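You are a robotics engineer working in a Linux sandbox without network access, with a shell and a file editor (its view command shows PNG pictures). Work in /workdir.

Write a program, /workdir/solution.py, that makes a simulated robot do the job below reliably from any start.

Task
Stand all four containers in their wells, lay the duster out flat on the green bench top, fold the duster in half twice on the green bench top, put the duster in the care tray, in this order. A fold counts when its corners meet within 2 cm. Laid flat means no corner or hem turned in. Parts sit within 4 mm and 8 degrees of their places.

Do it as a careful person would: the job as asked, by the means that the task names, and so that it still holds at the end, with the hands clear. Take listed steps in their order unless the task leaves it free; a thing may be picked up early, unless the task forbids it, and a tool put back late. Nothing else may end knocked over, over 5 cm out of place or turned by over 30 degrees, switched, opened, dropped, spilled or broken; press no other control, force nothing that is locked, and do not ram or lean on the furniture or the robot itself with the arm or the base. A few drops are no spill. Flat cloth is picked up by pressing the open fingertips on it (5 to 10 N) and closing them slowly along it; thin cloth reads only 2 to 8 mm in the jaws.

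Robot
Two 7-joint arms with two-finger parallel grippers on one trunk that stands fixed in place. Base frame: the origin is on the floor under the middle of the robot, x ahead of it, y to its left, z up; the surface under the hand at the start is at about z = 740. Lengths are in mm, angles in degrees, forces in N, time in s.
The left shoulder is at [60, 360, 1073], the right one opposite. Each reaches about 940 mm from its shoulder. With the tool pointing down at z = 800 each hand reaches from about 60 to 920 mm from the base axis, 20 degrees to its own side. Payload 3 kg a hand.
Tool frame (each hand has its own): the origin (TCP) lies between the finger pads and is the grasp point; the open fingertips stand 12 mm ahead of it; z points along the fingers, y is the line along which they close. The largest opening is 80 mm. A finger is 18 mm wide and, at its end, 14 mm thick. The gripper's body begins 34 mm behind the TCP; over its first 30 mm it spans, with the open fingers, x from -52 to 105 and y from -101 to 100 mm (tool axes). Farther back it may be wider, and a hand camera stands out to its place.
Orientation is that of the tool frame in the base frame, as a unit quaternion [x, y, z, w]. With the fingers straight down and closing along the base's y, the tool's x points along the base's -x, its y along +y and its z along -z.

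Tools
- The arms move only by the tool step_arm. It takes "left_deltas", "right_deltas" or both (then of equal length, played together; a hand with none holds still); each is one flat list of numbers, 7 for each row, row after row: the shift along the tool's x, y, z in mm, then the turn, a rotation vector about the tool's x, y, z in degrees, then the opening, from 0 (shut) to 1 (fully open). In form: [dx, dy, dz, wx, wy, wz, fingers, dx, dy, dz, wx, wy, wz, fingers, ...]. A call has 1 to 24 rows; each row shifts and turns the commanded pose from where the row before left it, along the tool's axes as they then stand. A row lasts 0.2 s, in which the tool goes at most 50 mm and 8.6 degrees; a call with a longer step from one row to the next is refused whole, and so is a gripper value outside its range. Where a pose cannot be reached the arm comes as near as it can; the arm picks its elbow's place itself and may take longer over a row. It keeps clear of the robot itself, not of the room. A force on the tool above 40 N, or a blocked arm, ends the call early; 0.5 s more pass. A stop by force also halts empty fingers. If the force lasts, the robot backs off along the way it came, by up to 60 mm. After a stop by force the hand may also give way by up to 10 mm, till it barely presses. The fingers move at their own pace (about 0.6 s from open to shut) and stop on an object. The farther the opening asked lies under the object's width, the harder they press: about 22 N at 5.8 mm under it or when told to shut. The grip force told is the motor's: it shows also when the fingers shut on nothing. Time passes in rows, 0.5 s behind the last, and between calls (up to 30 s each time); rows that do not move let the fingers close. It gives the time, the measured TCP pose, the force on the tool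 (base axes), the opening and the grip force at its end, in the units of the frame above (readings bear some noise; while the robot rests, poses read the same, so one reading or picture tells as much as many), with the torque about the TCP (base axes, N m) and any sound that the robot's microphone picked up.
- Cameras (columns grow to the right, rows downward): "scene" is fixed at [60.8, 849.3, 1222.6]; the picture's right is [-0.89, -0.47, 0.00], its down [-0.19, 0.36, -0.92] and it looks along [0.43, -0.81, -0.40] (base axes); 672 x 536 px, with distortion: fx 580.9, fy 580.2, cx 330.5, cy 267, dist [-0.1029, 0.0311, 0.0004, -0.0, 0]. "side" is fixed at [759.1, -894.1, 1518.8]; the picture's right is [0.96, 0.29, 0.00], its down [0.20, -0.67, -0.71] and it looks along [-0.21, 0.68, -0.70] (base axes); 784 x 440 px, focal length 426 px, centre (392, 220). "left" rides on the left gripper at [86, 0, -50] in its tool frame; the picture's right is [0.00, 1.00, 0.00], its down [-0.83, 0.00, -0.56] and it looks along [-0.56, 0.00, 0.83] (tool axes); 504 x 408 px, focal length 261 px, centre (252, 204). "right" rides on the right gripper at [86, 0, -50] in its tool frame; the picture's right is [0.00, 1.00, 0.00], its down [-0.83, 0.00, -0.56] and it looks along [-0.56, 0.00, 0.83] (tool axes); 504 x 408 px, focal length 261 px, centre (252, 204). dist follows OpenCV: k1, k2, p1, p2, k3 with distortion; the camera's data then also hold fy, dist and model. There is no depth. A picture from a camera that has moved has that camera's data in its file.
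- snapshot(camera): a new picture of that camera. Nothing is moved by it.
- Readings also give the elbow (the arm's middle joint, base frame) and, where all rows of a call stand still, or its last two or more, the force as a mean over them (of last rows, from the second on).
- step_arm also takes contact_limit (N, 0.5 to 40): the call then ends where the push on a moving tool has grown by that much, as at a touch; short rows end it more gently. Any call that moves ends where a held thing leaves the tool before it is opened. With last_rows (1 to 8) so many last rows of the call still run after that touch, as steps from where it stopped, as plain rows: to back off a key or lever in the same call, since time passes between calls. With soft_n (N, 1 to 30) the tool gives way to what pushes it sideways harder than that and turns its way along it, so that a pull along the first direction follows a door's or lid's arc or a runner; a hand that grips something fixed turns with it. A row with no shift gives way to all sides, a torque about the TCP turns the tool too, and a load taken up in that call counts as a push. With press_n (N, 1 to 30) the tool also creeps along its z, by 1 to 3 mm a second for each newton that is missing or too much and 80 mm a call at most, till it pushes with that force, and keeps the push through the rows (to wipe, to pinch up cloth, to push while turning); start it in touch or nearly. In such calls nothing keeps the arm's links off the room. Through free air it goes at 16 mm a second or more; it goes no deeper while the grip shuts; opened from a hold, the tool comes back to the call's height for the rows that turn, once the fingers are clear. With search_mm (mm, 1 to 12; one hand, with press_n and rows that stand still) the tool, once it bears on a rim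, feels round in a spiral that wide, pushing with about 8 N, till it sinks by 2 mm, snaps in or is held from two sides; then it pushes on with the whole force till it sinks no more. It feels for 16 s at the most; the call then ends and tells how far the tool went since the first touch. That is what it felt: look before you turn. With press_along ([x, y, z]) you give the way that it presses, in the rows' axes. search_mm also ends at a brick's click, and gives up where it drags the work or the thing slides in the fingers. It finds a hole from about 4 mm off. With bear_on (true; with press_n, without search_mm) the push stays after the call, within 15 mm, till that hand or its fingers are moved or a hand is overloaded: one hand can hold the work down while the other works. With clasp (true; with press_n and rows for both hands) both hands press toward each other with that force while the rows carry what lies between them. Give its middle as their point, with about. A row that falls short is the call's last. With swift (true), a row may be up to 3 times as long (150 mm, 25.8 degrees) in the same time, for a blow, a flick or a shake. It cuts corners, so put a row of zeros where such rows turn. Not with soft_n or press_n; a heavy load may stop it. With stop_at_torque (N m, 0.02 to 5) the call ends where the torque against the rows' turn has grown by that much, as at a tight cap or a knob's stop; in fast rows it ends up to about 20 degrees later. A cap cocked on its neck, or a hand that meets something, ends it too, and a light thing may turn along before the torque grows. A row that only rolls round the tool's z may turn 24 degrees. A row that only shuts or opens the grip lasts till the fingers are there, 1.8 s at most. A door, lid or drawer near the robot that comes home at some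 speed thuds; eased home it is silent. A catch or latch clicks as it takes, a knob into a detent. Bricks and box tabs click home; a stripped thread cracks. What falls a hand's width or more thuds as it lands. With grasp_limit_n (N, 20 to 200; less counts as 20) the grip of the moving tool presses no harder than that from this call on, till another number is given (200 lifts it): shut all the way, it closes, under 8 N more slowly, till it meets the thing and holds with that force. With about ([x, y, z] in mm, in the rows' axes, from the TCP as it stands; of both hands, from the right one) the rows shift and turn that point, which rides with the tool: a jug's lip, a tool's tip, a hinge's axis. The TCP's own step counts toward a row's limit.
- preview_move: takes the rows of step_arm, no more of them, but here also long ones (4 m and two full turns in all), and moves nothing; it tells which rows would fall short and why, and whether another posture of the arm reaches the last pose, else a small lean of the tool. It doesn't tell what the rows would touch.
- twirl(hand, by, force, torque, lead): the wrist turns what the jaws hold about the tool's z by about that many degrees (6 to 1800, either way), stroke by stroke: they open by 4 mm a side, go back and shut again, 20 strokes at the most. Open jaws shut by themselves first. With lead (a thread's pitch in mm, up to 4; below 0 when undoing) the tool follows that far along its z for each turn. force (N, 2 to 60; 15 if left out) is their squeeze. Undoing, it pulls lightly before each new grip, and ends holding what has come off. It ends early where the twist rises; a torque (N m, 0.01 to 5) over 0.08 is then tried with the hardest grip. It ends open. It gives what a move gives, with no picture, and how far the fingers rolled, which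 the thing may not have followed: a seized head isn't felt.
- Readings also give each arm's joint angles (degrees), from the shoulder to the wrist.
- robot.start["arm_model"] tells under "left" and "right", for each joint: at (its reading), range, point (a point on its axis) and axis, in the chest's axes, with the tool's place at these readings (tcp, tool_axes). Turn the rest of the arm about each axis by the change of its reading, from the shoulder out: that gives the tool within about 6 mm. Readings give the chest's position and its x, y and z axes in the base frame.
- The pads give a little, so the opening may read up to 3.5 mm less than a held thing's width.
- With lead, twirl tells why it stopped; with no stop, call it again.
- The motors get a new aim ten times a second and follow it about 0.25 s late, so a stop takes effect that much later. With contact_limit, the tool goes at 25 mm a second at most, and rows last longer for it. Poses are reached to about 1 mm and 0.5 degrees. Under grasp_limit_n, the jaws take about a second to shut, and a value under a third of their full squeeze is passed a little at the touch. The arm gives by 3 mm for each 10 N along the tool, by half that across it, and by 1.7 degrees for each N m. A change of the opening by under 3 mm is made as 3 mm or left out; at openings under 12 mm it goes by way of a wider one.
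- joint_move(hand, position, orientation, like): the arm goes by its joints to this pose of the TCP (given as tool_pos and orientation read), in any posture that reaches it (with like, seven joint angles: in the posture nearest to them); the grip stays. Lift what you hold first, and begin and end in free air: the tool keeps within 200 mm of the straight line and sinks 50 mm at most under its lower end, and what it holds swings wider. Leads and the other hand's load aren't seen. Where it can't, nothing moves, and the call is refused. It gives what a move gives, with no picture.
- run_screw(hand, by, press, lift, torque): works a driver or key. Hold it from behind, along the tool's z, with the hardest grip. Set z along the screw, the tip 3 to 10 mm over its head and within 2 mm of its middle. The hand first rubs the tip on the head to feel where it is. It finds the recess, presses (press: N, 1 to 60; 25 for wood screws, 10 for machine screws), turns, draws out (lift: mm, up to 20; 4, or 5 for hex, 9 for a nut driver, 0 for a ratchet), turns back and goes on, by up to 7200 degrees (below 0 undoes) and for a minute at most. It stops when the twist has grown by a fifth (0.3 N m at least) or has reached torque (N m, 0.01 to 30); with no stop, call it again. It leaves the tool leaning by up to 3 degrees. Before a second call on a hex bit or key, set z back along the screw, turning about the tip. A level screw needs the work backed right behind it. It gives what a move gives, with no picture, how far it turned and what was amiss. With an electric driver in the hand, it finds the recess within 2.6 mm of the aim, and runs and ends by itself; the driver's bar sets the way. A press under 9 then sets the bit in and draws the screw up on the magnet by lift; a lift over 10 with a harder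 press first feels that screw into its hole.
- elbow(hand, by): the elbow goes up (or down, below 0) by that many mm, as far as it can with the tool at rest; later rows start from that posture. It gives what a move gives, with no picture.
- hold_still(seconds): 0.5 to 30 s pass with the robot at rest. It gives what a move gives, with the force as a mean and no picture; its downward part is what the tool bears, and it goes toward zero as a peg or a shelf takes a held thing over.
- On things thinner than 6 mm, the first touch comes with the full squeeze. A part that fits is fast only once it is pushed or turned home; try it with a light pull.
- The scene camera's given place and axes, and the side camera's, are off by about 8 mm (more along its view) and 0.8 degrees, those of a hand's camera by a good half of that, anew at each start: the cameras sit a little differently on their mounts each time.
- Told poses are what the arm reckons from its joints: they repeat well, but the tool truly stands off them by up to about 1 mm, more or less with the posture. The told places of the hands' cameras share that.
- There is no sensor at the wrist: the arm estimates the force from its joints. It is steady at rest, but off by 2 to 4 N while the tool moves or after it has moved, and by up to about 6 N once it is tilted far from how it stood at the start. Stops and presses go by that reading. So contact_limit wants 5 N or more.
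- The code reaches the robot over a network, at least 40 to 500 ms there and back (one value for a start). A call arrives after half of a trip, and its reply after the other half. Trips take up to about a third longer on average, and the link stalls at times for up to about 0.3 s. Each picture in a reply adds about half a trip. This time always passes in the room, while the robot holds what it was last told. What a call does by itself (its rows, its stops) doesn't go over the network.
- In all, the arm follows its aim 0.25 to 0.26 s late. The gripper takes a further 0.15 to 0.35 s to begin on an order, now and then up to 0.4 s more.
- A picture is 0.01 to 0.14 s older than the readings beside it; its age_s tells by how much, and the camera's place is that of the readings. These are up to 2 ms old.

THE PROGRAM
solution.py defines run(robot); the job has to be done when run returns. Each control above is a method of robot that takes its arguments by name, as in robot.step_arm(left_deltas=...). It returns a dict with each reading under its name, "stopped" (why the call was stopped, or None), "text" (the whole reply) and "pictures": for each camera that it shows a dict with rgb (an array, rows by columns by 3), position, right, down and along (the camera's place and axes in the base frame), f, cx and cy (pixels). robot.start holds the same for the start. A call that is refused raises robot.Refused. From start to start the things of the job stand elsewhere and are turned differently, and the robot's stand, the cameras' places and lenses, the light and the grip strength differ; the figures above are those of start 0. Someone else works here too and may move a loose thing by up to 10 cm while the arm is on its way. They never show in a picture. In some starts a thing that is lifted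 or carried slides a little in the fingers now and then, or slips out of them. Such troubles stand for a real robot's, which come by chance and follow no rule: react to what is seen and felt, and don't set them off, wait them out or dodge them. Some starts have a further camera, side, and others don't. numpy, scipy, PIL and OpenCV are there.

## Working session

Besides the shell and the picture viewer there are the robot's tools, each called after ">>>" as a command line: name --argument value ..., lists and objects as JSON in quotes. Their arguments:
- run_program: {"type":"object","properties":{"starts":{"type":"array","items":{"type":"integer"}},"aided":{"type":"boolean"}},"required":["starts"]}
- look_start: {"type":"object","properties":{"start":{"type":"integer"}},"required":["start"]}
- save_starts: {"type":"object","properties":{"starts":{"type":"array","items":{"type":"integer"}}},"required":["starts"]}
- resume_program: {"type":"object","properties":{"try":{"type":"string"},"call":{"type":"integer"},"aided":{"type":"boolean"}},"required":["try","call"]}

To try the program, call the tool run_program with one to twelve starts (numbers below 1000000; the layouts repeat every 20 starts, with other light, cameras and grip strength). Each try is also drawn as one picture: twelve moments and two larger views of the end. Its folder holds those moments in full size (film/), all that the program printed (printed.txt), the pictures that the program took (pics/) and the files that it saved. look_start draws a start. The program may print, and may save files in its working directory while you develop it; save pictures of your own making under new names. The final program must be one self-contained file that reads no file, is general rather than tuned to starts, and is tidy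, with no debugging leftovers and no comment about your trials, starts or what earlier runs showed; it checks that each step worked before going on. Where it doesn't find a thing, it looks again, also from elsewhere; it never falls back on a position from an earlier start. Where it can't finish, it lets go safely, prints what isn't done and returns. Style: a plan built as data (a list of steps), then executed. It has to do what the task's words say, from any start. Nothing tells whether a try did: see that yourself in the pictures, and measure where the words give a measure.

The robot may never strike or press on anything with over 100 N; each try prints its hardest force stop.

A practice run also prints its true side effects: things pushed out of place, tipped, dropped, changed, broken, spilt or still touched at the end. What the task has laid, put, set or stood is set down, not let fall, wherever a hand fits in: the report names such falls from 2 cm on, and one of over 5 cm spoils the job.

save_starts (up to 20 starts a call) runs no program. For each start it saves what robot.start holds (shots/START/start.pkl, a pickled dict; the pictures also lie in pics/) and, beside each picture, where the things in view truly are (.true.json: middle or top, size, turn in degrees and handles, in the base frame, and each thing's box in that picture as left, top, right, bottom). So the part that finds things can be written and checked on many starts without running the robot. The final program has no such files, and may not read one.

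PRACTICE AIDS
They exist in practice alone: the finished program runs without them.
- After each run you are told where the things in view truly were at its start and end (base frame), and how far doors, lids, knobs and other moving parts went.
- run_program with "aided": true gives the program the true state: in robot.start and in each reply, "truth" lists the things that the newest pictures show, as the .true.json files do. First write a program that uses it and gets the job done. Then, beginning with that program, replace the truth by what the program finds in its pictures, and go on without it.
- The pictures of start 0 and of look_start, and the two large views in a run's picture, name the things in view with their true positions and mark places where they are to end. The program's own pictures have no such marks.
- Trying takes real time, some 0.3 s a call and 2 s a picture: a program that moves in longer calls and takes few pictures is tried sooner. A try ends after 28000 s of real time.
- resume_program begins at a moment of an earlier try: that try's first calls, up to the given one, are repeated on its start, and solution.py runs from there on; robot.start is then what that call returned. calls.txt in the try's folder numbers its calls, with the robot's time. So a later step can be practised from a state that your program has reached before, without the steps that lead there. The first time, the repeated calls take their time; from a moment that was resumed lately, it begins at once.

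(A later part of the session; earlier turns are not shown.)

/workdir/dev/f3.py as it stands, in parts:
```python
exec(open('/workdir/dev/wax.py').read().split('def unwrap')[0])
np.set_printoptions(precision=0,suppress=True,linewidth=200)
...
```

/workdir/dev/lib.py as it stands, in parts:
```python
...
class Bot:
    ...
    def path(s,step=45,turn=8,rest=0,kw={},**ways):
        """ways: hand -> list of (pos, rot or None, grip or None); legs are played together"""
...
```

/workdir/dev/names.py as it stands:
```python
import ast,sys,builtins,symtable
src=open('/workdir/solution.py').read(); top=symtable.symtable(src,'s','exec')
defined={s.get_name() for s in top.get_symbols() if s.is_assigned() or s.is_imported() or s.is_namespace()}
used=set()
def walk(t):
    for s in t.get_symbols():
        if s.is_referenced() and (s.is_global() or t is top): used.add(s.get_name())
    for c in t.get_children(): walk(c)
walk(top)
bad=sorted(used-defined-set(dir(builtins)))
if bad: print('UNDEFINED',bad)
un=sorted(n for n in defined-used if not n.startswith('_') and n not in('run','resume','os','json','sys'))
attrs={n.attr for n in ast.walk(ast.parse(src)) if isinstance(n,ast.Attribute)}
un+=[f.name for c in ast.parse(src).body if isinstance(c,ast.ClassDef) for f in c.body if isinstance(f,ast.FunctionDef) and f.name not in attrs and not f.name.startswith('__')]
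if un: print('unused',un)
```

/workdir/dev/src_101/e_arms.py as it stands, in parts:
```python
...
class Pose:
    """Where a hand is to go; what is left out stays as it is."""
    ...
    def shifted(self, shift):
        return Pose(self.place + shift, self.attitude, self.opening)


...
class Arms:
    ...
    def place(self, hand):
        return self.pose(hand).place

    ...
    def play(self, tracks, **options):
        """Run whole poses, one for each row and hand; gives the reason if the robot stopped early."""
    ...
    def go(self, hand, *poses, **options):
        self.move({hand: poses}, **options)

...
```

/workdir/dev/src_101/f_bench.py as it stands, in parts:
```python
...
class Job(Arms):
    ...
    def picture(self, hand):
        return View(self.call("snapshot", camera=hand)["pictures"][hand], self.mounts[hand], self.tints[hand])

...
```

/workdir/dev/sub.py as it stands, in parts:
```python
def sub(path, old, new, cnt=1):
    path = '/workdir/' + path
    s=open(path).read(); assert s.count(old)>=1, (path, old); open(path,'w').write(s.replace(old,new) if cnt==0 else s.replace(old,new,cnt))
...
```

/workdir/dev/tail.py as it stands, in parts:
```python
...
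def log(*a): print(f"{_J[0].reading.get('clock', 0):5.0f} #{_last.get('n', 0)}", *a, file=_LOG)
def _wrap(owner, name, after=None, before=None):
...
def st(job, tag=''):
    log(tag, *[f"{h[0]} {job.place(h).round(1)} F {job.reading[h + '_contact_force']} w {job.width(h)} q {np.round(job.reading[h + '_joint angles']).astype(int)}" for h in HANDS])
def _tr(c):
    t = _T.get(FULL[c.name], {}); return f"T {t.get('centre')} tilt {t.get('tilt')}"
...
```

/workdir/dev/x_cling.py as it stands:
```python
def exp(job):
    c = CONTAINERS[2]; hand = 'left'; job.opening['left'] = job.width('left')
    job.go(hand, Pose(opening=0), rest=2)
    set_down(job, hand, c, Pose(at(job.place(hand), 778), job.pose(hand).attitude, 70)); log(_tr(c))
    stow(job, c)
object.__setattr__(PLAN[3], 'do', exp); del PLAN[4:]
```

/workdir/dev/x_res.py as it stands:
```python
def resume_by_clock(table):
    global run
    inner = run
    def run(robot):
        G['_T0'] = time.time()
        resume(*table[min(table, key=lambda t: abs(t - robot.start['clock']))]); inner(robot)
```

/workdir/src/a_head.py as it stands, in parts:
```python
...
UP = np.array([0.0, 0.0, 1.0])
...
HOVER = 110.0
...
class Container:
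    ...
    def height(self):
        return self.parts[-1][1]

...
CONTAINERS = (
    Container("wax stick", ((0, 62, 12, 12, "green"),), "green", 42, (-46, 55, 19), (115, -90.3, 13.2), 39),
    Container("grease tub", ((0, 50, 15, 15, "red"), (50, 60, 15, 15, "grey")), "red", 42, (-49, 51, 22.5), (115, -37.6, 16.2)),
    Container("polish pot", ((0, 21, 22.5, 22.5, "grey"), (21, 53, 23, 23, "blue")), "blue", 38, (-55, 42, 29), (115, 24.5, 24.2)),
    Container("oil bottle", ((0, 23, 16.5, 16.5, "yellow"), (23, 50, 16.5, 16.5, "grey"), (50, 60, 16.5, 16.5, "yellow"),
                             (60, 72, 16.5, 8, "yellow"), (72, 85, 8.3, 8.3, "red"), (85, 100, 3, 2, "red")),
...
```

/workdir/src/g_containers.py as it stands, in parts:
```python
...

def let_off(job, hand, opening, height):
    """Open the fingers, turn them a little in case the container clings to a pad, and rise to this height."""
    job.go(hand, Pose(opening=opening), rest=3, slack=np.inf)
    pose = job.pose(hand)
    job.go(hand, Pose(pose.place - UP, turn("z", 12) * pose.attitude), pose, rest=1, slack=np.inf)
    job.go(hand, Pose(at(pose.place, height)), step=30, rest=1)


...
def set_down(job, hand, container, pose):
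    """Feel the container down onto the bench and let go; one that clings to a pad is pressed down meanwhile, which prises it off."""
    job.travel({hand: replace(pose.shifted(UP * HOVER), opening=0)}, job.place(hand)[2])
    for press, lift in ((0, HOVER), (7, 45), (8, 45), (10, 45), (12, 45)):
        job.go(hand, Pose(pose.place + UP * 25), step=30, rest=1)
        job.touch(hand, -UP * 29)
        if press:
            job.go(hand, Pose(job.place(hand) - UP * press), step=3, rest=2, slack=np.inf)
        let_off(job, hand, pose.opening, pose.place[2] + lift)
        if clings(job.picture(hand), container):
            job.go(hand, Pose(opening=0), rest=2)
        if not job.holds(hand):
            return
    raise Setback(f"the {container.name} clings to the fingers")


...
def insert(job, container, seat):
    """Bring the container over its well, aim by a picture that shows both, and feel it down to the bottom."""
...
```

>>> resume_program --try "108_start98" --call 85 --aided true

```text
start 98: the program ran to its end; ended at 227 s after 43 calls; force stops 0; side effects: ca polish is still touched; picture: runs/114_start98/film.png
truly, at the start (base frame, mm): light oil bottle middle [756.0, 77.0, 790.0], turned -45.0 degrees; metal polish pot middle [642.0, 225.0, 766.0], turned -124.0 degrees; grease tub middle [446.0, 138.0, 770.0], turned -174.0 degrees; wax stick middle [588.0, -13.0, 771.0], turned 153.0 degrees; duster middle [587.0, -112.0, 762.0], its own corners [[590.0, -110.0, 741.0], [526.0, -20.0, 760.0], [516.0, -166.0, 760.0], [624.0, -250.0, 741.0]], 27% lying open; green bench top top [560.0, -185.0, 740.0], turned 90.0 degrees; care tray top [454.0, -500.0, 748.0], turned 90.0 degrees; light switch rocker middle [834.0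, 100.0, 1193.0], turned to 7.0 degrees (shut -7.0, open 7.0); care tray middle [485.0, -500.0, 754.0], turned -90.0 degrees; door lever middle [872.0, 461.0, 1021.0], turned to -0.0 degrees (shut 0.0, open 40.0)
truly, at the end (base frame, mm): light oil bottle middle [756.0, 77.0, 790.0], turned -45.0 degrees; metal polish pot middle [463.0, 60.0, 814.0], turned -108.0 degrees; grease tub middle [601.0, -539.0, 778.0], turned -114.0 degrees; wax stick middle [601.0, -590.0, 779.0], turned -147.0 degrees; duster middle [587.0, -112.0, 760.0], its own corners [[590.0, -110.0, 741.0], [522.0, -22.0, 762.0], [517.0, -166.0, 759.0], [624.0, -250.0, 741.0]], 27% lying open; green bench top top [560.0, -185.0, 740.0], turned 90.0 degrees; care tray top [454.0, -500.0, 748.0], turned 90.0 degrees; care tray middle [485.0, -500.0, 754.0], turned -90.0 degrees
truly, parts that move: light switch rocker turns from -7 (shut) to 7 (open) degrees: 7 at the start, 7 to 7 on the way, 7 at the end; door lever turns from 0 (shut) to 40 (open) degrees: -0 at the start, -0 to -0 on the way, -0 at the end
TIME
last done: stand the grease tub in its well; setbacks 1; end 227s real 75s cpu 2
```

```bash
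cd /workdir; for d in $(ls -d runs/* | tail -1); do cut -c1-140 $d/log.txt | tail -n +4; done
```

```text
  160 #71   touch True [461.7  61.  776.3] [-0.2, 0.2, 0.1]
  172 #78   touch True [462.3  60.6 776.5] [0.7, -1.5, 0.3]
  186 #86   touch True [461.5  60.5 776.5] [0.0, 0.8, 0.3]
  200 #94   touch False [461.9  61.2 776.5] [-0.7, -0.2, 5.5]
  215 #103   touch True [461.6  61.1 776. ] [1.2, -0.1, 0.7]
  227 #110 == setback in 'stand the polish pot in its well': the polish pot clings to the fingers
```

```bash
cd /workdir; cat > /tmp/e.py <<'EOF'
import sys; sys.path.insert(0,'/workdir/dev')
from sub import *
sub(G,'''def let_off(job, hand, opening, height):
    """Open the fingers, turn them a little in case the container clings to a pad, and rise to this height."""
    job.go(hand, Pose(opening=opening), rest=3, slack=np.inf)
    pose = job.pose(hand)
''','''def let_off(job, hand, opening, height, press=0):
    """Open the fingers, turn them a little in case the container clings to a pad, and rise to this height.

    A container that does cling is prised off by pressing it down so many mm while the fingers open.
    """
    pressing = [job.pose(hand).shifted(-UP * press * share) for share in (1 / 3, 2 / 3, 1, 1, 1)]
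    job.play({hand: pressing * bool(press) + [replace(pressing[-1], opening=opening)] * 5})
    pose = job.pose(hand)
''')
sub(G,'''        if press:
            job.go(hand, Pose(job.place(hand) - UP * press), step=3, rest=2, slack=np.inf)
        let_off(job, hand, pose.opening, pose.place[2] + lift)
''','''        let_off(job, hand, pose.opening, pose.place[2] + lift, press)
''')
sub(G,'''    """Feel the container down onto the bench and let go; one that clings to a pad is pressed down meanwhile, which prises it off."""
''','')
sub(G,'((0, HOVER), (7, 45), (8, 45), (10, 45), (12, 45))','((0, HOVER), (8, 45), (8, 45), (9, 45), (10, 45))')
EOF
python3 /tmp/e.py; grep -n "job.go(\"right\", Pose(opening=0), rest=2)" src/g_containers.py; cat >> dev/x_cling.py <<'EOF'
_wrap(G, 'let_off', lambda r, job, h, *a: (st(job, 'off'), job.picture(h), log(_tr(CONTAINERS[2]))))
EOF
dev/build.sh "$(cat dev/x_res.py dev/x_cling.py)
resume_by_clock({152: ('108_start98', 3)}); LIMIT=500; MAXSB=1"
```

```text
273:        job.go("right", Pose(opening=0), rest=2)
2099 solution.py
unused ['load_state']
```

>>> resume_program --try "108_start98" --call 85 --aided true

```text
start 98: the program ran to its end; ended at 220 s after 38 calls; force stops 0; side effects: none; picture: runs/115_start98/film.png
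truly, at the start (base frame, mm): light oil bottle middle [756.0, 77.0, 790.0], turned -45.0 degrees; metal polish pot middle [642.0, 225.0, 766.0], turned -124.0 degrees; grease tub middle [446.0, 138.0, 770.0], turned -174.0 degrees; wax stick middle [588.0, -13.0, 771.0], turned 153.0 degrees; duster middle [587.0, -112.0, 762.0], its own corners [[590.0, -110.0, 741.0], [526.0, -20.0, 760.0], [516.0, -166.0, 760.0], [624.0, -250.0, 741.0]], 27% lying open; green bench top top [560.0, -185.0, 740.0], turned 90.0 degrees; care tray top [454.0, -500.0, 748.0], turned 90.0 degrees; light switch rocker middle [834.0, 100.0, 1193.0], turned to 7.0 degrees (shut -7.0, open 7.0); care tray middle [485.0, -500.0, 754.0], turned -90.0 degrees; door lever middle [872.0, 461.0, 1021.0], turned to -0.0 degrees (shut 0.0, open 40.0)
truly, at the end (base frame, mm): light oil bottle middle [756.0, 77.0, 790.0], turned -45.0 degrees; metal polish pot middle [600.0, -477.0, 774.0], turned -45.0 degrees; grease tub middle [601.0, -539.0, 778.0], turned -114.0 degrees; wax stick middle [601.0, -590.0, 779.0], turned -147.0 degrees; duster middle [587.0, -112.0, 760.0], its own corners [[590.0, -110.0, 741.0], [522.0, -22.0, 762.0], [517.0, -166.0, 759.0], [624.0, -250.0, 741.0]], 27% lying open; green bench top top [560.0, -185.0, 740.0], turned 90.0 degrees; care tray top [454.0, -500.0, 748.0], turned 90.0 degrees; care tray middle [485.0, -500.0, 754.0], turned -90.0 degrees
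truly, parts that move: light switch rocker turns from -7 (shut) to 7 (open) degrees: 7 at the start, 7 to 7 on the way, 7 at the end; door lever turns from 0 (shut) to 40 (open) degrees: -0 at the start, -0 to -0 on the way, -0 at the end
last done: stand the polish pot in its well; setbacks 0; end 219s real 55s cpu 3
```

```bash
cd /workdir; for d in $(ls -d runs/* | tail -1); do cut -c1-100 $d/log.txt | tail -n +4; done
```

```text
  160 #71   touch True [461.6  61.  776.3] [-0.3, 0.2, -0.2]
  166 #74 off l [460.7  60.  887. ] F [-1.1, 0.0, -2.7] w 69.7 q [ 17  10  19 137  -6  33  11] r [ 3
  166 #75 T [466.0, 70.0, 878.0] tilt 2
  173 #79   touch True [461.4  61.8 776.7] [-0.7, -0.2, 0.8]
  179 #82 off l [460.8  62.  823. ] F [-0.5, -0.8, -1.3] w 69.7 q [ 20  19  15 137 -13  25  16] r [ 
  179 #83 T [457.0, 54.0, 766.0] tilt 0
  179 #84   set down [460.9  60.9 778. ] yaw -30
  179 #84 T [457.0, 54.0, 766.0] tilt 0
  183 #86   sight polish pot [456.5  53.4 740. ]  0.96 T [457.0, 54.0, 766.0] 
  183 #86   sight oil bottle [757.   75.9 740. ]  0.80 T [756.0, 77.0, 790.0] 
  183 #86 pick polish pot right [456.5  53.4 778. ] yaw 30 lean 0 True merit 33
  192 #89   again polish pot mid [456.8  53.5 766.5] m 0.97 was 0.96 T [457.0, 54.0, 766.0] tilt 0
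  197 #91   touch False [457.4  53.2 777.6] [0.0, -1.2, -1.8]
  202 #94   picked w 45.6
  206 #96   held seat [-1.7  0.  37.7] foot-tcp [  0.1   1.7 -37.7] mid [ 600.7 -474.8  890.8] T [60
  208 #98   held seat [-1.7  0.  37.7] foot-tcp [  0.1   1.7 -37.5] mid [ 600.6 -474.5  824.8] T [60
  213 #100   touch True [ 600.1 -477.1  785.7] [-1.1, -2.1, 1.1]
  219 #103 off l [ 400.   518.4 1059.6] F [1.3, -0.8, -1.1] w 79.7 q [ -5 -32 -19 150 -11  61 -76] r
  219 #104 T [600.0, -477.0, 774.0] tilt 0
  219 #105   in well polish pot True [600.0, -477.0, 774.0] 0 tray [485.0, -500.0, 754.0]
  219 #105 == done: stand the polish pot in its well
```

```bash
cd /workdir; cat src/a_head.py src/b_view.py
```

```text
"""Stand the containers in their wells, then flatten the duster, fold it twice and lay it in the tray.

Lengths are in mm and angles in degrees, in the base frame unless a name says otherwise.
"""
from collections import Counter
from contextlib import suppress
from dataclasses import dataclass, replace
from functools import partial
from itertools import permutations, product
from typing import Callable

import cv2
import numpy as np
from scipy.ndimage import gaussian_filter1d, map_coordinates, minimum_filter1d
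from scipy.optimize import least_squares, minimize
from scipy.spatial.transform import Rotation

HANDS = ("left", "right")
SIDE = {"left": 1, "right": -1}
OTHER = {"left": "right", "right": "left"}
SHOULDER = {hand: np.array([60.0, 360.0 * SIDE[hand], 1073.0]) for hand in HANDS}
CAMERA_ON_TOOL = np.array([86.0, 0.0, -50.0])
FINGERTIP = 12.0
FULL_OPENING = 80.0
WRIST = 228.0                                   # from the TCP back to the wrist
WRIST_REACH = 795.0
WRIST_FOLDED = 375.0                            # nearer to the shoulder than this, the arm cannot press evenly
YAW_MIDDLE = {"left": -65, "right": 55}         # each hand can turn about 160 degrees either way from here
PARKED_JOINTS = (0, -35, -15, 150, -10, 62, -70)
ELBOW_AHEAD_JOINTS = (-45, 32, 76, 153, -65, 30, 0)
FINGER_ROW = 272                                # below this row the fingers stand in a hand camera's picture
BODY = np.array([[-52.0, -101.0, -150.0], [105.0, 101.0, -34.0]])      # a box round the gripper's body, in tool axes
HULL = np.array([*product(*BODY.T), *product((-60, 60), (-60, 60), [-WRIST - 50])])     # its corners, and the wrist's
UP = np.array([0.0, 0.0, 1.0])

BENCH_Z = 740.0
TRAVEL_Z = BENCH_Z + 150                        # the empty fingers clear everything on the bench
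CARRY_Z = BENCH_Z + 122                         # so does a container's foot
HOVER = 110.0
FOOT = 28.0                                     # so much of a held container shows below the fingers
SURVEY_VIEWS = ((150, 1160, 0), (40, 1000, 0), (190, 1000, 90), (60, 1160, 125), (300, 1160, -75), (40, 1000, -75))
CLOTH_SIDE = 316.0
SHARP_CORNER = 8.0                              # a corner that is blunter than this is turned in
PINCH_OPENING = 64.0
HANGING_Z = 1350.0
HANGS_FROM_CORNER = 335.0                       # the duster hangs this long only from a single corner
SCOOP_TILT = 20.0
SCOOP_DEPTH = 17.0
STRIP_OVERHANG = 17.0
PACKET_OVERHANG = 20.0
PATIENCE = 3000.0                               # seconds after which a duster that will not lie flat is given up

# The tray in its own frame: x runs from the open bed to the block with the wells.
TRAY_HALF = np.array([150.0, 120.0])
TRAY_CORNERS = TRAY_HALF * [[1, 1], [1, -1], [-1, -1], [-1, 1]]
TRAY_TOP = BENCH_Z + 28
TRAY_FLOOR = BENCH_Z + 8
TRAY_BED = np.array([-31.0, 0.0])
TRAY_BED_HALF = 110.0


@dataclass(frozen=True)
class Container:
    name: str
    parts: tuple        # (bottom height, top height, bottom radius, top radius, colour), from the foot up
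    colour: str         # the colour that gives it away
    grip_height: float
    lying_grip: tuple   # to stand it up: the hand's pitch, and the grip's distance from its foot and height over the bench
    well: tuple         # x, y and radius of its well in the tray's frame
    lettering: float = None     # the height of its white lettering, where nothing else tells its top from its foot

    @property
    def radius(self):
        return max(part[2] for part in self.parts)

    @property
    def height(self):
        return self.parts[-1][1]

    @property
    def can_stand_on_top(self):
        return self.parts[-1][3] > self.height / 4.5

    def slice(self, low, high):
        """The piece of it between these heights."""
        return replace(self, parts=tuple((max(part[0], low), min(part[1], high), *part[2:])
                                         for part in self.parts if part[0] < high and part[1] > low))


CONTAINERS = (
    Container("wax stick", ((0, 62, 12, 12, "green"),), "green", 42, (-46, 55, 19), (115, -90.3, 13.2), 39),
    Container("grease tub", ((0, 50, 15, 15, "red"), (50, 60, 15, 15, "grey")), "red", 42, (-49, 51, 22.5), (115, -37.6, 16.2)),
    Container("polish pot", ((0, 21, 22.5, 22.5, "grey"), (21, 53, 23, 23, "blue")), "blue", 38, (-55, 42, 29), (115, 24.5, 24.2)),
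    Container("oil bottle", ((0, 23, 16.5, 16.5, "yellow"), (23, 50, 16.5, 16.5, "grey"), (50, 60, 16.5, 16.5, "yellow"),
                             (60, 72, 16.5, 8, "yellow"), (72, 85, 8.3, 8.3, "red"), (85, 100, 3, 2, "red")),
              "red", 84, (-48, 56, 22), (115, 86.9, 17.7)),
)


class Setback(Exception):
    """A step did not go as it should and is to be tried again."""


class Unfolded(Setback):
    """The duster has lost its shape and has to be laid flat anew."""


# ---------------------------------------------------------------- geometry

def norm(v):
    return np.linalg.norm(v, axis=-1)


def unit(v):
    return v / np.maximum(norm(v), 1e-9)[..., None]


def heading(v):
    return np.degrees(np.arctan2(v[1], v[0]))


def towards(angle):
    return np.array([np.cos(np.radians(angle)), np.sin(np.radians(angle))])


def across(v):
    return np.stack([-v[..., 1], v[..., 0]], -1)


def wrap(angle, middle=0.0, period=360.0):
    return (angle - middle + period / 2) % period - period / 2 + middle


def at(xy, z):
    xy = np.asarray(xy, float)[..., :2]
    return np.concatenate([xy, np.broadcast_to(np.asarray(z, float), xy.shape[:-1])[..., None]], -1)


def turn(axis, angle):
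    return Rotation.from_euler(axis, angle, degrees=True)


def attitude(yaw=0.0, pitch=0.0):
    """Fingers down; at yaw 0 the camera is on the robot's side; pitch swings the fingers away from the camera."""
    return turn("z", yaw) * turn("y", 180 - pitch)


def fit_line(points):
    """A point on the line through most of the points, its direction, and which points lie on it."""
    ends = np.random.default_rng(0).integers(len(points), size=(60, 2))
    ends = ends[ends[:, 0] != ends[:, 1]]
    normals = across(unit(points[ends[:, 0]] - points[ends[:, 1]]))
    near = abs(np.einsum("kpi,ki->kp", points[None] - points[ends[:, :1]], normals)) < 1.5
    on_line = near[near.sum(1).argmax()]
    middle = points[on_line].mean(0)
    return middle, np.linalg.svd(points[on_line] - middle, full_matrices=False)[2][0], on_line


# ---------------------------------------------------------------- pictures

class View:
    """A hand camera's picture, its pose corrected for how the camera sits on its mount, and its colours."""

    def __init__(self, picture, mount, bench_tint=None):
        self.rgb = np.asarray(picture["rgb"], np.float32)
        self.focal = picture["f"]
        self.centre = np.array([picture["cx"], picture["cy"]])
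        self.told_place = np.array(picture["position"], float)
        self.told_axes = np.array([picture["right"], picture["down"], picture["along"]], float).T
        self.seat(mount)
        self.sort_colours(bench_tint)

    def seat(self, mount):
        self.place = self.told_place + self.told_axes @ mount[:3]
        self.axes = self.told_axes @ Rotation.from_rotvec(mount[3:], degrees=True).as_matrix()

    def sort_colours(self, tint):
        """Colours are judged against the bench's own, which takes out exposure and cast."""
        logs = np.log(cv2.GaussianBlur(self.rgb, (0, 0), 0.8) + 6)
        chroma = logs[..., ::2] - logs[..., 1:2]
        sample = chroma[::3, ::3].reshape(-1, 2)
        if tint is None:
            tint = np.median(sample[sample[:, 0] < np.percentile(sample[:, 0], 15)], 0)
        for _ in range(3):
            alike = norm(sample - tint) < 0.06
            if alike.mean() > 0.05:
                tint = np.median(sample[alike], 0)
        self.tint = tint
        u, v = np.moveaxis(chroma - tint, -1, 0)
        bench = np.hypot(u, v) < 0.07
        yellow = (v < -0.11) & (u > 0.02) & (u < 0.25 - 0.25 * v)
        red = (u > 0.5) & (v > -0.25 * u)
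        self.masks = {
            "bench": bench, "yellow": yellow, "red": red,
            "wood": (u > 0.24) & (v < 0.03) & ~yellow & ~red,
            "blue": (v > 0.24) & (u < 0.12),
            "green": (u < -0.1) & (v < -0.06),
            "grey": (np.hypot(u - 0.13, v - 0.09) < 0.12) & ~bench,
        }

    def project(self, points):
        local = (np.asarray(points, float) - self.place) @ self.axes
        return self.centre + self.focal * local[..., :2] / np.maximum(local[..., 2:], 1e-3)

    def rays(self, pixels):
        return at((np.asarray(pixels, float) - self.centre) / self.focal, 1.0) @ self.axes.T

    def on_plane(self, pixels, z):
        rays = self.rays(pixels)
        return (self.place + rays * (z - self.place[2]) / np.minimum(rays[..., 2:], -1e-3))[..., :2]

    def shows(self, pixels, margin=3):
        height, width = self.rgb.shape[:2]
        return (abs(pixels[..., 0] - width / 2) < width / 2 - margin) & (abs(pixels[..., 1] - height / 2) < height / 2 - margin)

    @staticmethod
    def sample(image, pixels):
        where = [pixels[..., 1] - 0.5, pixels[..., 0] - 0.5]
        if image.ndim == 2:
            return map_coordinates(image.astype(np.float32), where, order=1, mode="nearest")
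        return np.stack([map_coordinates(image[..., k], where, order=1, mode="nearest") for k in range(3)], -1)

    def find_edges(self, pixels, outward, reach, inside=None, outside=None):
        """Slide each pixel along its normal to the strongest edge; gives the new pixels and the edges' strength.

        With masks given, only edges count that have those colours on their inner and outer side.
        """
        steps = np.arange(-reach - 3, reach + 3.01, 0.5)
        probes = pixels[:, None] + outward[:, None] * steps[:, None]
        slope = norm(gaussian_filter1d(self.sample(self.rgb, probes), 1.6, axis=1, order=1)) * 2
        score = slope[:, 6:-6].copy()
        if inside is not None:
            score *= self.sample(inside, probes[:, :-12]) > 0.5
        if outside is not None:
            score *= self.sample(outside, probes[:, 12:]) > 0.5
        rows, best = np.arange(len(pixels)), score.argmax(1) + 6
        low, peak, high = (slope[rows, best + k] for k in (-1, 0, 1))
        shift = steps[best] + 0.25 * (low - high) / np.minimum(low - 2 * peak + high, -1e-6)
        found = pixels + outward * shift[:, None]
        valid = (peak >= np.maximum(low, high)) & self.shows(found)
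        return found, score.max(1) * valid


def bench_pixels(view):
    """The bench top's points in this picture."""
    mask = cv2.morphologyEx(view.masks["bench"].astype(np.uint8), cv2.MORPH_OPEN, np.ones((5, 5), np.uint8))
    count, labels, stats, _ = cv2.connectedComponentsWithStats(mask)
    rows, columns = np.nonzero(np.isin(labels, [k for k in range(1, count) if stats[k, 4] > 4000]))
    return view.on_plane(np.stack([columns, rows], -1) + 0.5, BENCH_Z)


def bench_edge(view, outward, position):
    """Two pixels far apart on the bench's edge that faces outward, sought near position; None if too little shows."""
    outward = np.array(outward, float)
    line = at(abs(outward) * position + np.outer(np.arange(-1100, 1100, 4), across(outward)), BENCH_Z)
    pixels = view.project(line)
    normals = across(unit(view.project(line + at(across(outward), 0)) - pixels))
    normals *= np.sign(np.sum(normals * (view.project(line + at(outward, 0)) - pixels), -1))[:, None]
    seen = view.shows(pixels)
    if seen.sum() < 20 or (view.place - line[0])[:2] @ outward > 0:
        return None
    found, strength = view.find_edges(pixels[seen], normals[seen], 18, view.masks["bench"], ~view.masks["bench"])
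    found = found[strength > 4]
    if len(found) < 20:
        return None
    middle, direction, on_line = fit_line(found)
    span = np.percentile((found[on_line] - middle) @ direction, [5, 95])
    return middle + np.outer(span, direction) if on_line.sum() >= 20 and np.ptp(span) > 90 else None
```

```bash
cd /workdir; cat src/f_bench.py | sed -n 1,110p; sed -n 142,260p src/f_bench.py; sed -n 1,23p src/i_plan.py
```

```text
# ---------------------------------------------------------------- knowing the bench

def camera_pose(camera, yaw, pitch):
    rotation = attitude(yaw, pitch)
    return Pose(np.array(camera, float) - rotation.apply(CAMERA_ON_TOOL), rotation, FULL_OPENING)


class Job(Arms):
    """The arms, and what they have seen and done so far."""

    def __init__(self, robot):
        super().__init__(robot)
        self.mounts = {hand: np.zeros(6) for hand in HANDS}
        self.tints = dict.fromkeys(HANDS)
        self.front = self.end = self.tray = self.duster_at = self.packet_angle = None
        self.stowed = []
        self.scene = {}                             # where the containers that are still out were last seen
        self.retrying = False                       # whether the step in hand has had a setback
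        self.chance = np.random.default_rng(0)      # varies a choice, so that a second try differs from the first

    def picture(self, hand):
        return View(self.call("snapshot", camera=hand)["pictures"][hand], self.mounts[hand], self.tints[hand])

    def viewpoint(self, hand, xy, height=420, yaw=0):
        """A pose from which the camera has xy in the middle of its free view, from as nearly above as can be."""
        back = unit(SHOULDER[hand][:2] - xy)
        for distance in range(0, 600, 10):
            slant = np.degrees(np.arctan2(-distance * back @ towards(yaw), height))
            pose = camera_pose(at(xy + back * distance, BENCH_Z + height), yaw, slant - 22)
            if stretch(hand, pose) < WRIST_REACH and pose.place[0] < self.wall - 200:
                break
        return pose

    def look(self, hand, xy, height=420):
        self.travel({hand: self.viewpoint(hand, np.array(xy, float), height)}, rest=1)
        return self.picture(hand)

    def look_with_both(self, poses):
        self.travel(poses, rest=1)
        return {hand: self.picture(hand) for hand in HANDS}

    def track_tray(self, view):
        """Update the tray's pose from this picture; gives how far it is from where it was thought to be."""
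        known = self.tray
        wells = [container.well for container in CONTAINERS if container not in self.stowed]
        tray, share = fit_tray(view, known, wells)
        if share < 0.45:
            rough = rough_tray(view, (*known.middle - 330, *known.middle + 330), known.angle + np.arange(-40, 41, 4))
            tray, share = fit_tray(view, rough, wells) if rough else (None, 0)
        if share < 0.3:
            raise Setback("the tray is not in sight")
        self.tray = tray
        return norm(tray.spot(TRAY_CORNERS) - known.spot(TRAY_CORNERS)).max()

    def see_tray(self):
        for shift in (0, 120, -120):
            try:
                view = self.look("right", self.tray.middle + [0, shift], 360)
                self.track_tray(view)
                return view
            except Setback as setback:
                trouble = setback
        raise trouble

    def see_duster(self, hand=None, z=BENCH_Z + 2):
        """The duster's outline; the camera follows it up until all of it is in the picture."""
        others = [np.array([self.front + 250, y]) for y in (self.middle_y(260), self.end - 150, self.tray.middle[1])]
        cloth = None
        for height in (420, 440, 460, 460, 460):
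            looker = hand or ("left" if self.duster_at[1] > 40 else "right")
            if not hand:
                self.park(OTHER[looker])
            view = self.look(looker, self.duster_at, height)
            try:
                cloth = Cloth(view, z)
            except Setback:
                self.duster_at = others[0]
                others = others[1:] + others[:1]
                continue
            self.duster_at = (cloth.outline.min(0) + cloth.outline.max(0)) / 2
            if cloth.whole or height == 460:
                return cloth
        raise Setback("the duster is not in sight")

    def middle_y(self, room, least=0.0):
        """Where to work: before the robot's middle, but with so much room to the tray."""
        return max(least, self.tray.spot(TRAY_CORNERS)[:, 1].max() + room)

    def well(self, container):
        return self.tray.spot(container.well[:2])

    def obstacles(self, sightings=()):
        """Points on the tray, on the containers in it, and on the sighted ones, given as (container, sighting)."""
        rim = np.linspace(TRAY_CORNERS, np.roll(TRAY_CORNERS, 1, 0), 50).reshape(-1, 2)
        block = np.stack(np.meshgrid(np.arange(80, 150, 8), np.arange(-120, 121, 8)), -1).reshape(-1, 2)
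        return np.vstack([at(self.tray.spot(np.vstack([rim, rim * 0.93, block])), TRAY_TOP),
                          *(surface(container, at(self.well(container), TRAY_FLOOR), UP) for container in self.stowed),
                          *(surface(container, seen.foot, seen.axis) for container, seen in sightings)])

    def clearance(self, pose, obstacles):
        """How far the fingers and the gripper's body stay from the obstacles, and the body from bench and wall."""
        inner = pose.opening / 2
        boxes = np.array([BODY, [[-9, inner, -34], [9, inner + 18, FINGERTIP]], [[-9, -inner - 18, -34], [9, -inner, FINGERTIP]]])
        local = pose.attitude.inv().apply(obstacles - pose.place)
        gaps = norm(np.maximum(np.maximum(boxes[:, :1] - local, local - boxes[:, 1:]), 0))
        corners = pose.place + pose.attitude.apply(HULL)
        return min(gaps.min(), self.wall - 8 - corners[:, 0].max(), corners[:, 2].min() - BENCH_Z)

def survey(job):
    """Find the bench's edges and the tray, and learn from several views of them how the hand cameras sit."""
    views = job.look_with_both({hand: camera_pose([400, SIDE[hand] * 260, 1160], 0, -22) for hand in HANDS})
    bench = np.vstack([bench_pixels(view) for view in views.values()])
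    if len(bench) < 20000:
        raise Setback("the bench is not in sight")
    front, end = np.percentile(bench[:, 0], 0.2), np.percentile(bench[:, 1], 99.8)

    views = job.look_with_both({hand: job.viewpoint(hand, np.array([front + 220, y])) for hand, y in (("left", end - 200), ("right", -330))})
    job.tints = {hand: view.tint for hand, view in views.items()}
    job.wall = np.percentile(bench_pixels(views["left"])[:, 0], 99.7)
    tray = rough_tray(views["right"], (front - 30, -800, job.wall, 100), range(-24, 25, 4))
    if tray is None:
        raise Setback("the tray is not in sight")
    tray = fit_tray(views["right"], tray, [container.well for container in CONTAINERS])[0]

    lanes = {"left": max(end - 140, 200), "right": min(tray.middle[1] + 60, -200)}
    shots = [views]
    for inward, z, yaw in SURVEY_VIEWS:
        shots.append(job.look_with_both({hand: camera_pose([min(front + inward, 720 if yaw < 0 else 620), y, z], -SIDE[hand] * yaw, -22)
                                         for hand, y in lanes.items()}))
    fits = {hand: fit_mount([views[hand] for views in shots], front, end, tray) for hand in HANDS}
    job.mounts = {hand: fit[0] for hand, fit in fits.items()}
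    job.front, job.end = np.mean([fit[1] for fit in fits.values()]), fits["left"][2]
    job.tray = tray
    job.track_tray(shots[0]["right"])
    job.duster_at = np.array([job.front + 250, job.middle_y(200)])


# ---------------------------------------------------------------- the plan

@dataclass(frozen=True)
class Step:
    what: str
    do: Callable            # does the step and checks it; raises Setback if it did not work
    tries: int
    remedy: Callable = None     # is done before every other new try


FLATTEN = Step("lay the duster flat", flatten, 30)
PLAN = [
    Step("survey the bench", survey, 2),
    *(Step(f"stand the {container.name} in its well", partial(stow, container=container), 14, partial(uncover, container=container))
      for container in CONTAINERS),
    FLATTEN,
    Step("fold the duster in half", fold_in_half, 6),
    Step("fold the duster in half again", fold_again, 6),
    Step("put the duster in the tray", lay_in_tray, 5),
    Step("check the wells and take the hands away", withdraw, 1),
]
```

```bash
cd /workdir; cat dev/build.sh; dev/build.sh final; wc -l solution.py src/*; python -c "import ast;ast.parse(open('solution.py').read())"
```

```text
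#!/bin/bash
# build.sh [final | extra dev code]
cd /workdir; cat src/[a-z]_*.py > solution.py
if [ "$1" != final ]; then cat dev/tail.py >> solution.py; echo "$1" >> solution.py; fi
python3 -m py_compile solution.py && wc -l solution.py
python3 dev/names.py; python3 -c "import solution" && rm -f log.txt
1952 solution.py
  1952 solution.py
   157 src/a_head.py
   112 src/b_view.py
   268 src/c_things.py
   210 src/d_cloth.py
   170 src/e_arms.py
   168 src/f_bench.py
   350 src/g_containers.py
   471 src/h_duster.py
    46 src/i_plan.py
  3904 total
```

```bash
cd /workdir; cat src/a_head.py src/i_plan.py
```

```text
"""Stand the containers in their wells, then flatten the duster, fold it twice and lay it in the tray.

Lengths are in mm and angles in degrees, in the base frame unless a name says otherwise.
"""
from collections import Counter
from contextlib import suppress
from dataclasses import dataclass, replace
from functools import partial
from itertools import permutations, product
from typing import Callable

import cv2
import numpy as np
from scipy.ndimage import gaussian_filter1d, map_coordinates, minimum_filter1d
from scipy.optimize import least_squares, minimize
from scipy.spatial.transform import Rotation

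HANDS = ("left", "right")
SIDE = {"left": 1, "right": -1}
OTHER = {"left": "right", "right": "left"}
SHOULDER = {hand: np.array([60.0, 360.0 * SIDE[hand], 1073.0]) for hand in HANDS}
CAMERA_ON_TOOL = np.array([86.0, 0.0, -50.0])
FINGERTIP = 12.0
FULL_OPENING = 80.0
WRIST = 228.0                                   # from the TCP back to the wrist
WRIST_REACH = 795.0
WRIST_FOLDED = 375.0                            # nearer to the shoulder than this, the arm cannot press evenly
YAW_MIDDLE = {"left": -65, "right": 55}         # each hand can turn about 160 degrees either way from here
PARKED_JOINTS = (0, -35, -15, 150, -10, 62, -70)
ELBOW_AHEAD_JOINTS = (-45, 32, 76, 153, -65, 30, 0)
FINGER_ROW = 272                                # below this row the fingers stand in a hand camera's picture
BODY = np.array([[-52.0, -101.0, -150.0], [105.0, 101.0, -34.0]])      # a box round the gripper's body, in tool axes
HULL = np.array([*product(*BODY.T), *product((-60, 60), (-60, 60), [-WRIST - 50])])     # its corners, and the wrist's
UP = np.array([0.0, 0.0, 1.0])

BENCH_Z = 740.0
TRAVEL_Z = BENCH_Z + 150                        # the empty fingers clear everything on the bench
CARRY_Z = BENCH_Z + 122                         # so does a container's foot
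HOVER = 110.0
FOOT = 28.0                                     # so much of a held container shows below the fingers
SURVEY_VIEWS = ((150, 1160, 0), (40, 1000, 0), (190, 1000, 90), (60, 1160, 125), (300, 1160, -75), (40, 1000, -75))
CLOTH_SIDE = 316.0
SHARP_CORNER = 8.0                              # a corner that is blunter than this is turned in
PINCH_OPENING = 64.0
HANGING_Z = 1350.0
HANGS_FROM_CORNER = 335.0                       # the duster hangs this long only from a single corner
SCOOP_TILT = 20.0
SCOOP_DEPTH = 17.0
STRIP_OVERHANG = 17.0
PACKET_OVERHANG = 20.0
PATIENCE = 3000.0                               # seconds after which a duster that will not lie flat is given up

# The tray in its own frame: x runs from the open bed to the block with the wells.
TRAY_HALF = np.array([150.0, 120.0])
TRAY_CORNERS = TRAY_HALF * [[1, 1], [1, -1], [-1, -1], [-1, 1]]
TRAY_TOP = BENCH_Z + 28
TRAY_FLOOR = BENCH_Z + 8
TRAY_BED = np.array([-31.0, 0.0])
TRAY_BED_HALF = 110.0


@dataclass(frozen=True)
class Container:
    name: str
    parts: tuple        # (bottom height, top height, bottom radius, top radius, colour), from the foot up
    colour: str         # the colour that gives it away
    grip_height: float
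    lying_grip: tuple   # to stand it up: the hand's pitch, and the grip's distance from its foot and height over the bench
    well: tuple         # x, y and radius of its well in the tray's frame
    lettering: float = None     # the height of its white lettering, where nothing else tells its top from its foot

    @property
    def radius(self):
        return max(part[2] for part in self.parts)

    @property
    def height(self):
        return self.parts[-1][1]

    @property
    def can_stand_on_top(self):
        return self.parts[-1][3] > self.height / 4.5

    def slice(self, low, high):
        """The piece of it between these heights."""
        return replace(self, parts=tuple((max(part[0], low), min(part[1], high), *part[2:])
                                         for part in self.parts if part[0] < high and part[1] > low))


CONTAINERS = (
    Container("wax stick", ((0, 62, 12, 12, "green"),), "green", 42, (-46, 55, 19), (115, -90.3, 13.2), 39),
    Container("grease tub", ((0, 50, 15, 15, "red"), (50, 60, 15, 15, "grey")), "red", 42, (-49, 51, 22.5), (115, -37.6, 16.2)),
    Container("polish pot", ((0, 21, 22.5, 22.5, "grey"), (21, 53, 23, 23, "blue")), "blue", 38, (-55, 42, 29), (115, 24.5, 24.2)),
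    Container("oil bottle", ((0, 23, 16.5, 16.5, "yellow"), (23, 50, 16.5, 16.5, "grey"), (50, 60, 16.5, 16.5, "yellow"),
                             (60, 72, 16.5, 8, "yellow"), (72, 85, 8.3, 8.3, "red"), (85, 100, 3, 2, "red")),
              "red", 84, (-48, 56, 22), (115, 86.9, 17.7)),
)


class Setback(Exception):
    """A step did not go as it should and is to be tried again."""


class Unfolded(Setback):
    """The duster has lost its shape and has to be laid flat anew."""


# ---------------------------------------------------------------- geometry

def norm(v):
    return np.linalg.norm(v, axis=-1)


def unit(v):
    return v / np.maximum(norm(v), 1e-9)[..., None]


def heading(v):
    return np.degrees(np.arctan2(v[1], v[0]))


def towards(angle):
    return np.array([np.cos(np.radians(angle)), np.sin(np.radians(angle))])


def across(v):
    return np.stack([-v[..., 1], v[..., 0]], -1)


def wrap(angle, middle=0.0, period=360.0):
    return (angle - middle + period / 2) % period - period / 2 + middle


def at(xy, z):
    xy = np.asarray(xy, float)[..., :2]
    return np.concatenate([xy, np.broadcast_to(np.asarray(z, float), xy.shape[:-1])[..., None]], -1)


def turn(axis, angle):
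    return Rotation.from_euler(axis, angle, degrees=True)


def attitude(yaw=0.0, pitch=0.0):
    """Fingers down; at yaw 0 the camera is on the robot's side; pitch swings the fingers away from the camera."""
    return turn("z", yaw) * turn("y", 180 - pitch)


def fit_line(points):
    """A point on the line through most of the points, its direction, and which points lie on it."""
    ends = np.random.default_rng(0).integers(len(points), size=(60, 2))
    ends = ends[ends[:, 0] != ends[:, 1]]
    normals = across(unit(points[ends[:, 0]] - points[ends[:, 1]]))
    near = abs(np.einsum("kpi,ki->kp", points[None] - points[ends[:, :1]], normals)) < 1.5
    on_line = near[near.sum(1).argmax()]
    middle = points[on_line].mean(0)
    return middle, np.linalg.svd(points[on_line] - middle, full_matrices=False)[2][0], on_line



# ---------------------------------------------------------------- the plan

@dataclass(frozen=True)
class Step:
    what: str
    do: Callable            # does the step and checks it; raises Setback if it did not work
    tries: int
    remedy: Callable = None     # is done before every other new try


FLATTEN = Step("lay the duster flat", flatten, 30)
PLAN = [
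    Step("survey the bench", survey, 2),
    *(Step(f"stand the {container.name} in its well", partial(stow, container=container), 14, partial(uncover, container=container))
      for container in CONTAINERS),
    FLATTEN,
    Step("fold the duster in half", fold_in_half, 6),
    Step("fold the duster in half again", fold_again, 6),
    Step("put the duster in the tray", lay_in_tray, 5),
    Step("check the wells and take the hands away", withdraw, 1),
]


def run(robot):
    job, setbacks, index = Job(robot), Counter(), 0
    while index < len(PLAN):
        step = PLAN[index]
        job.retrying = setbacks[step] > 0
        try:
            if step.remedy and job.retrying and setbacks[step] % 2 == 0:
                step.remedy(job)
            step.do(job)
            print(f"done: {step.what}")
            index += 1
        except (Setback, robot.Refused) as trouble:
            print(f"setback in '{step.what}': {trouble}")
            with suppress(Setback, robot.Refused):
                job.let_go()
            setbacks[step] += 1
            if setbacks[step] >= step.tries or (step is FLATTEN and job.reading["clock"] > PATIENCE):
                print("not done: " + "; ".join(step.what for step in PLAN[index:]))
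                return
            if isinstance(trouble, Unfolded):
                index = PLAN.index(FLATTEN)
```

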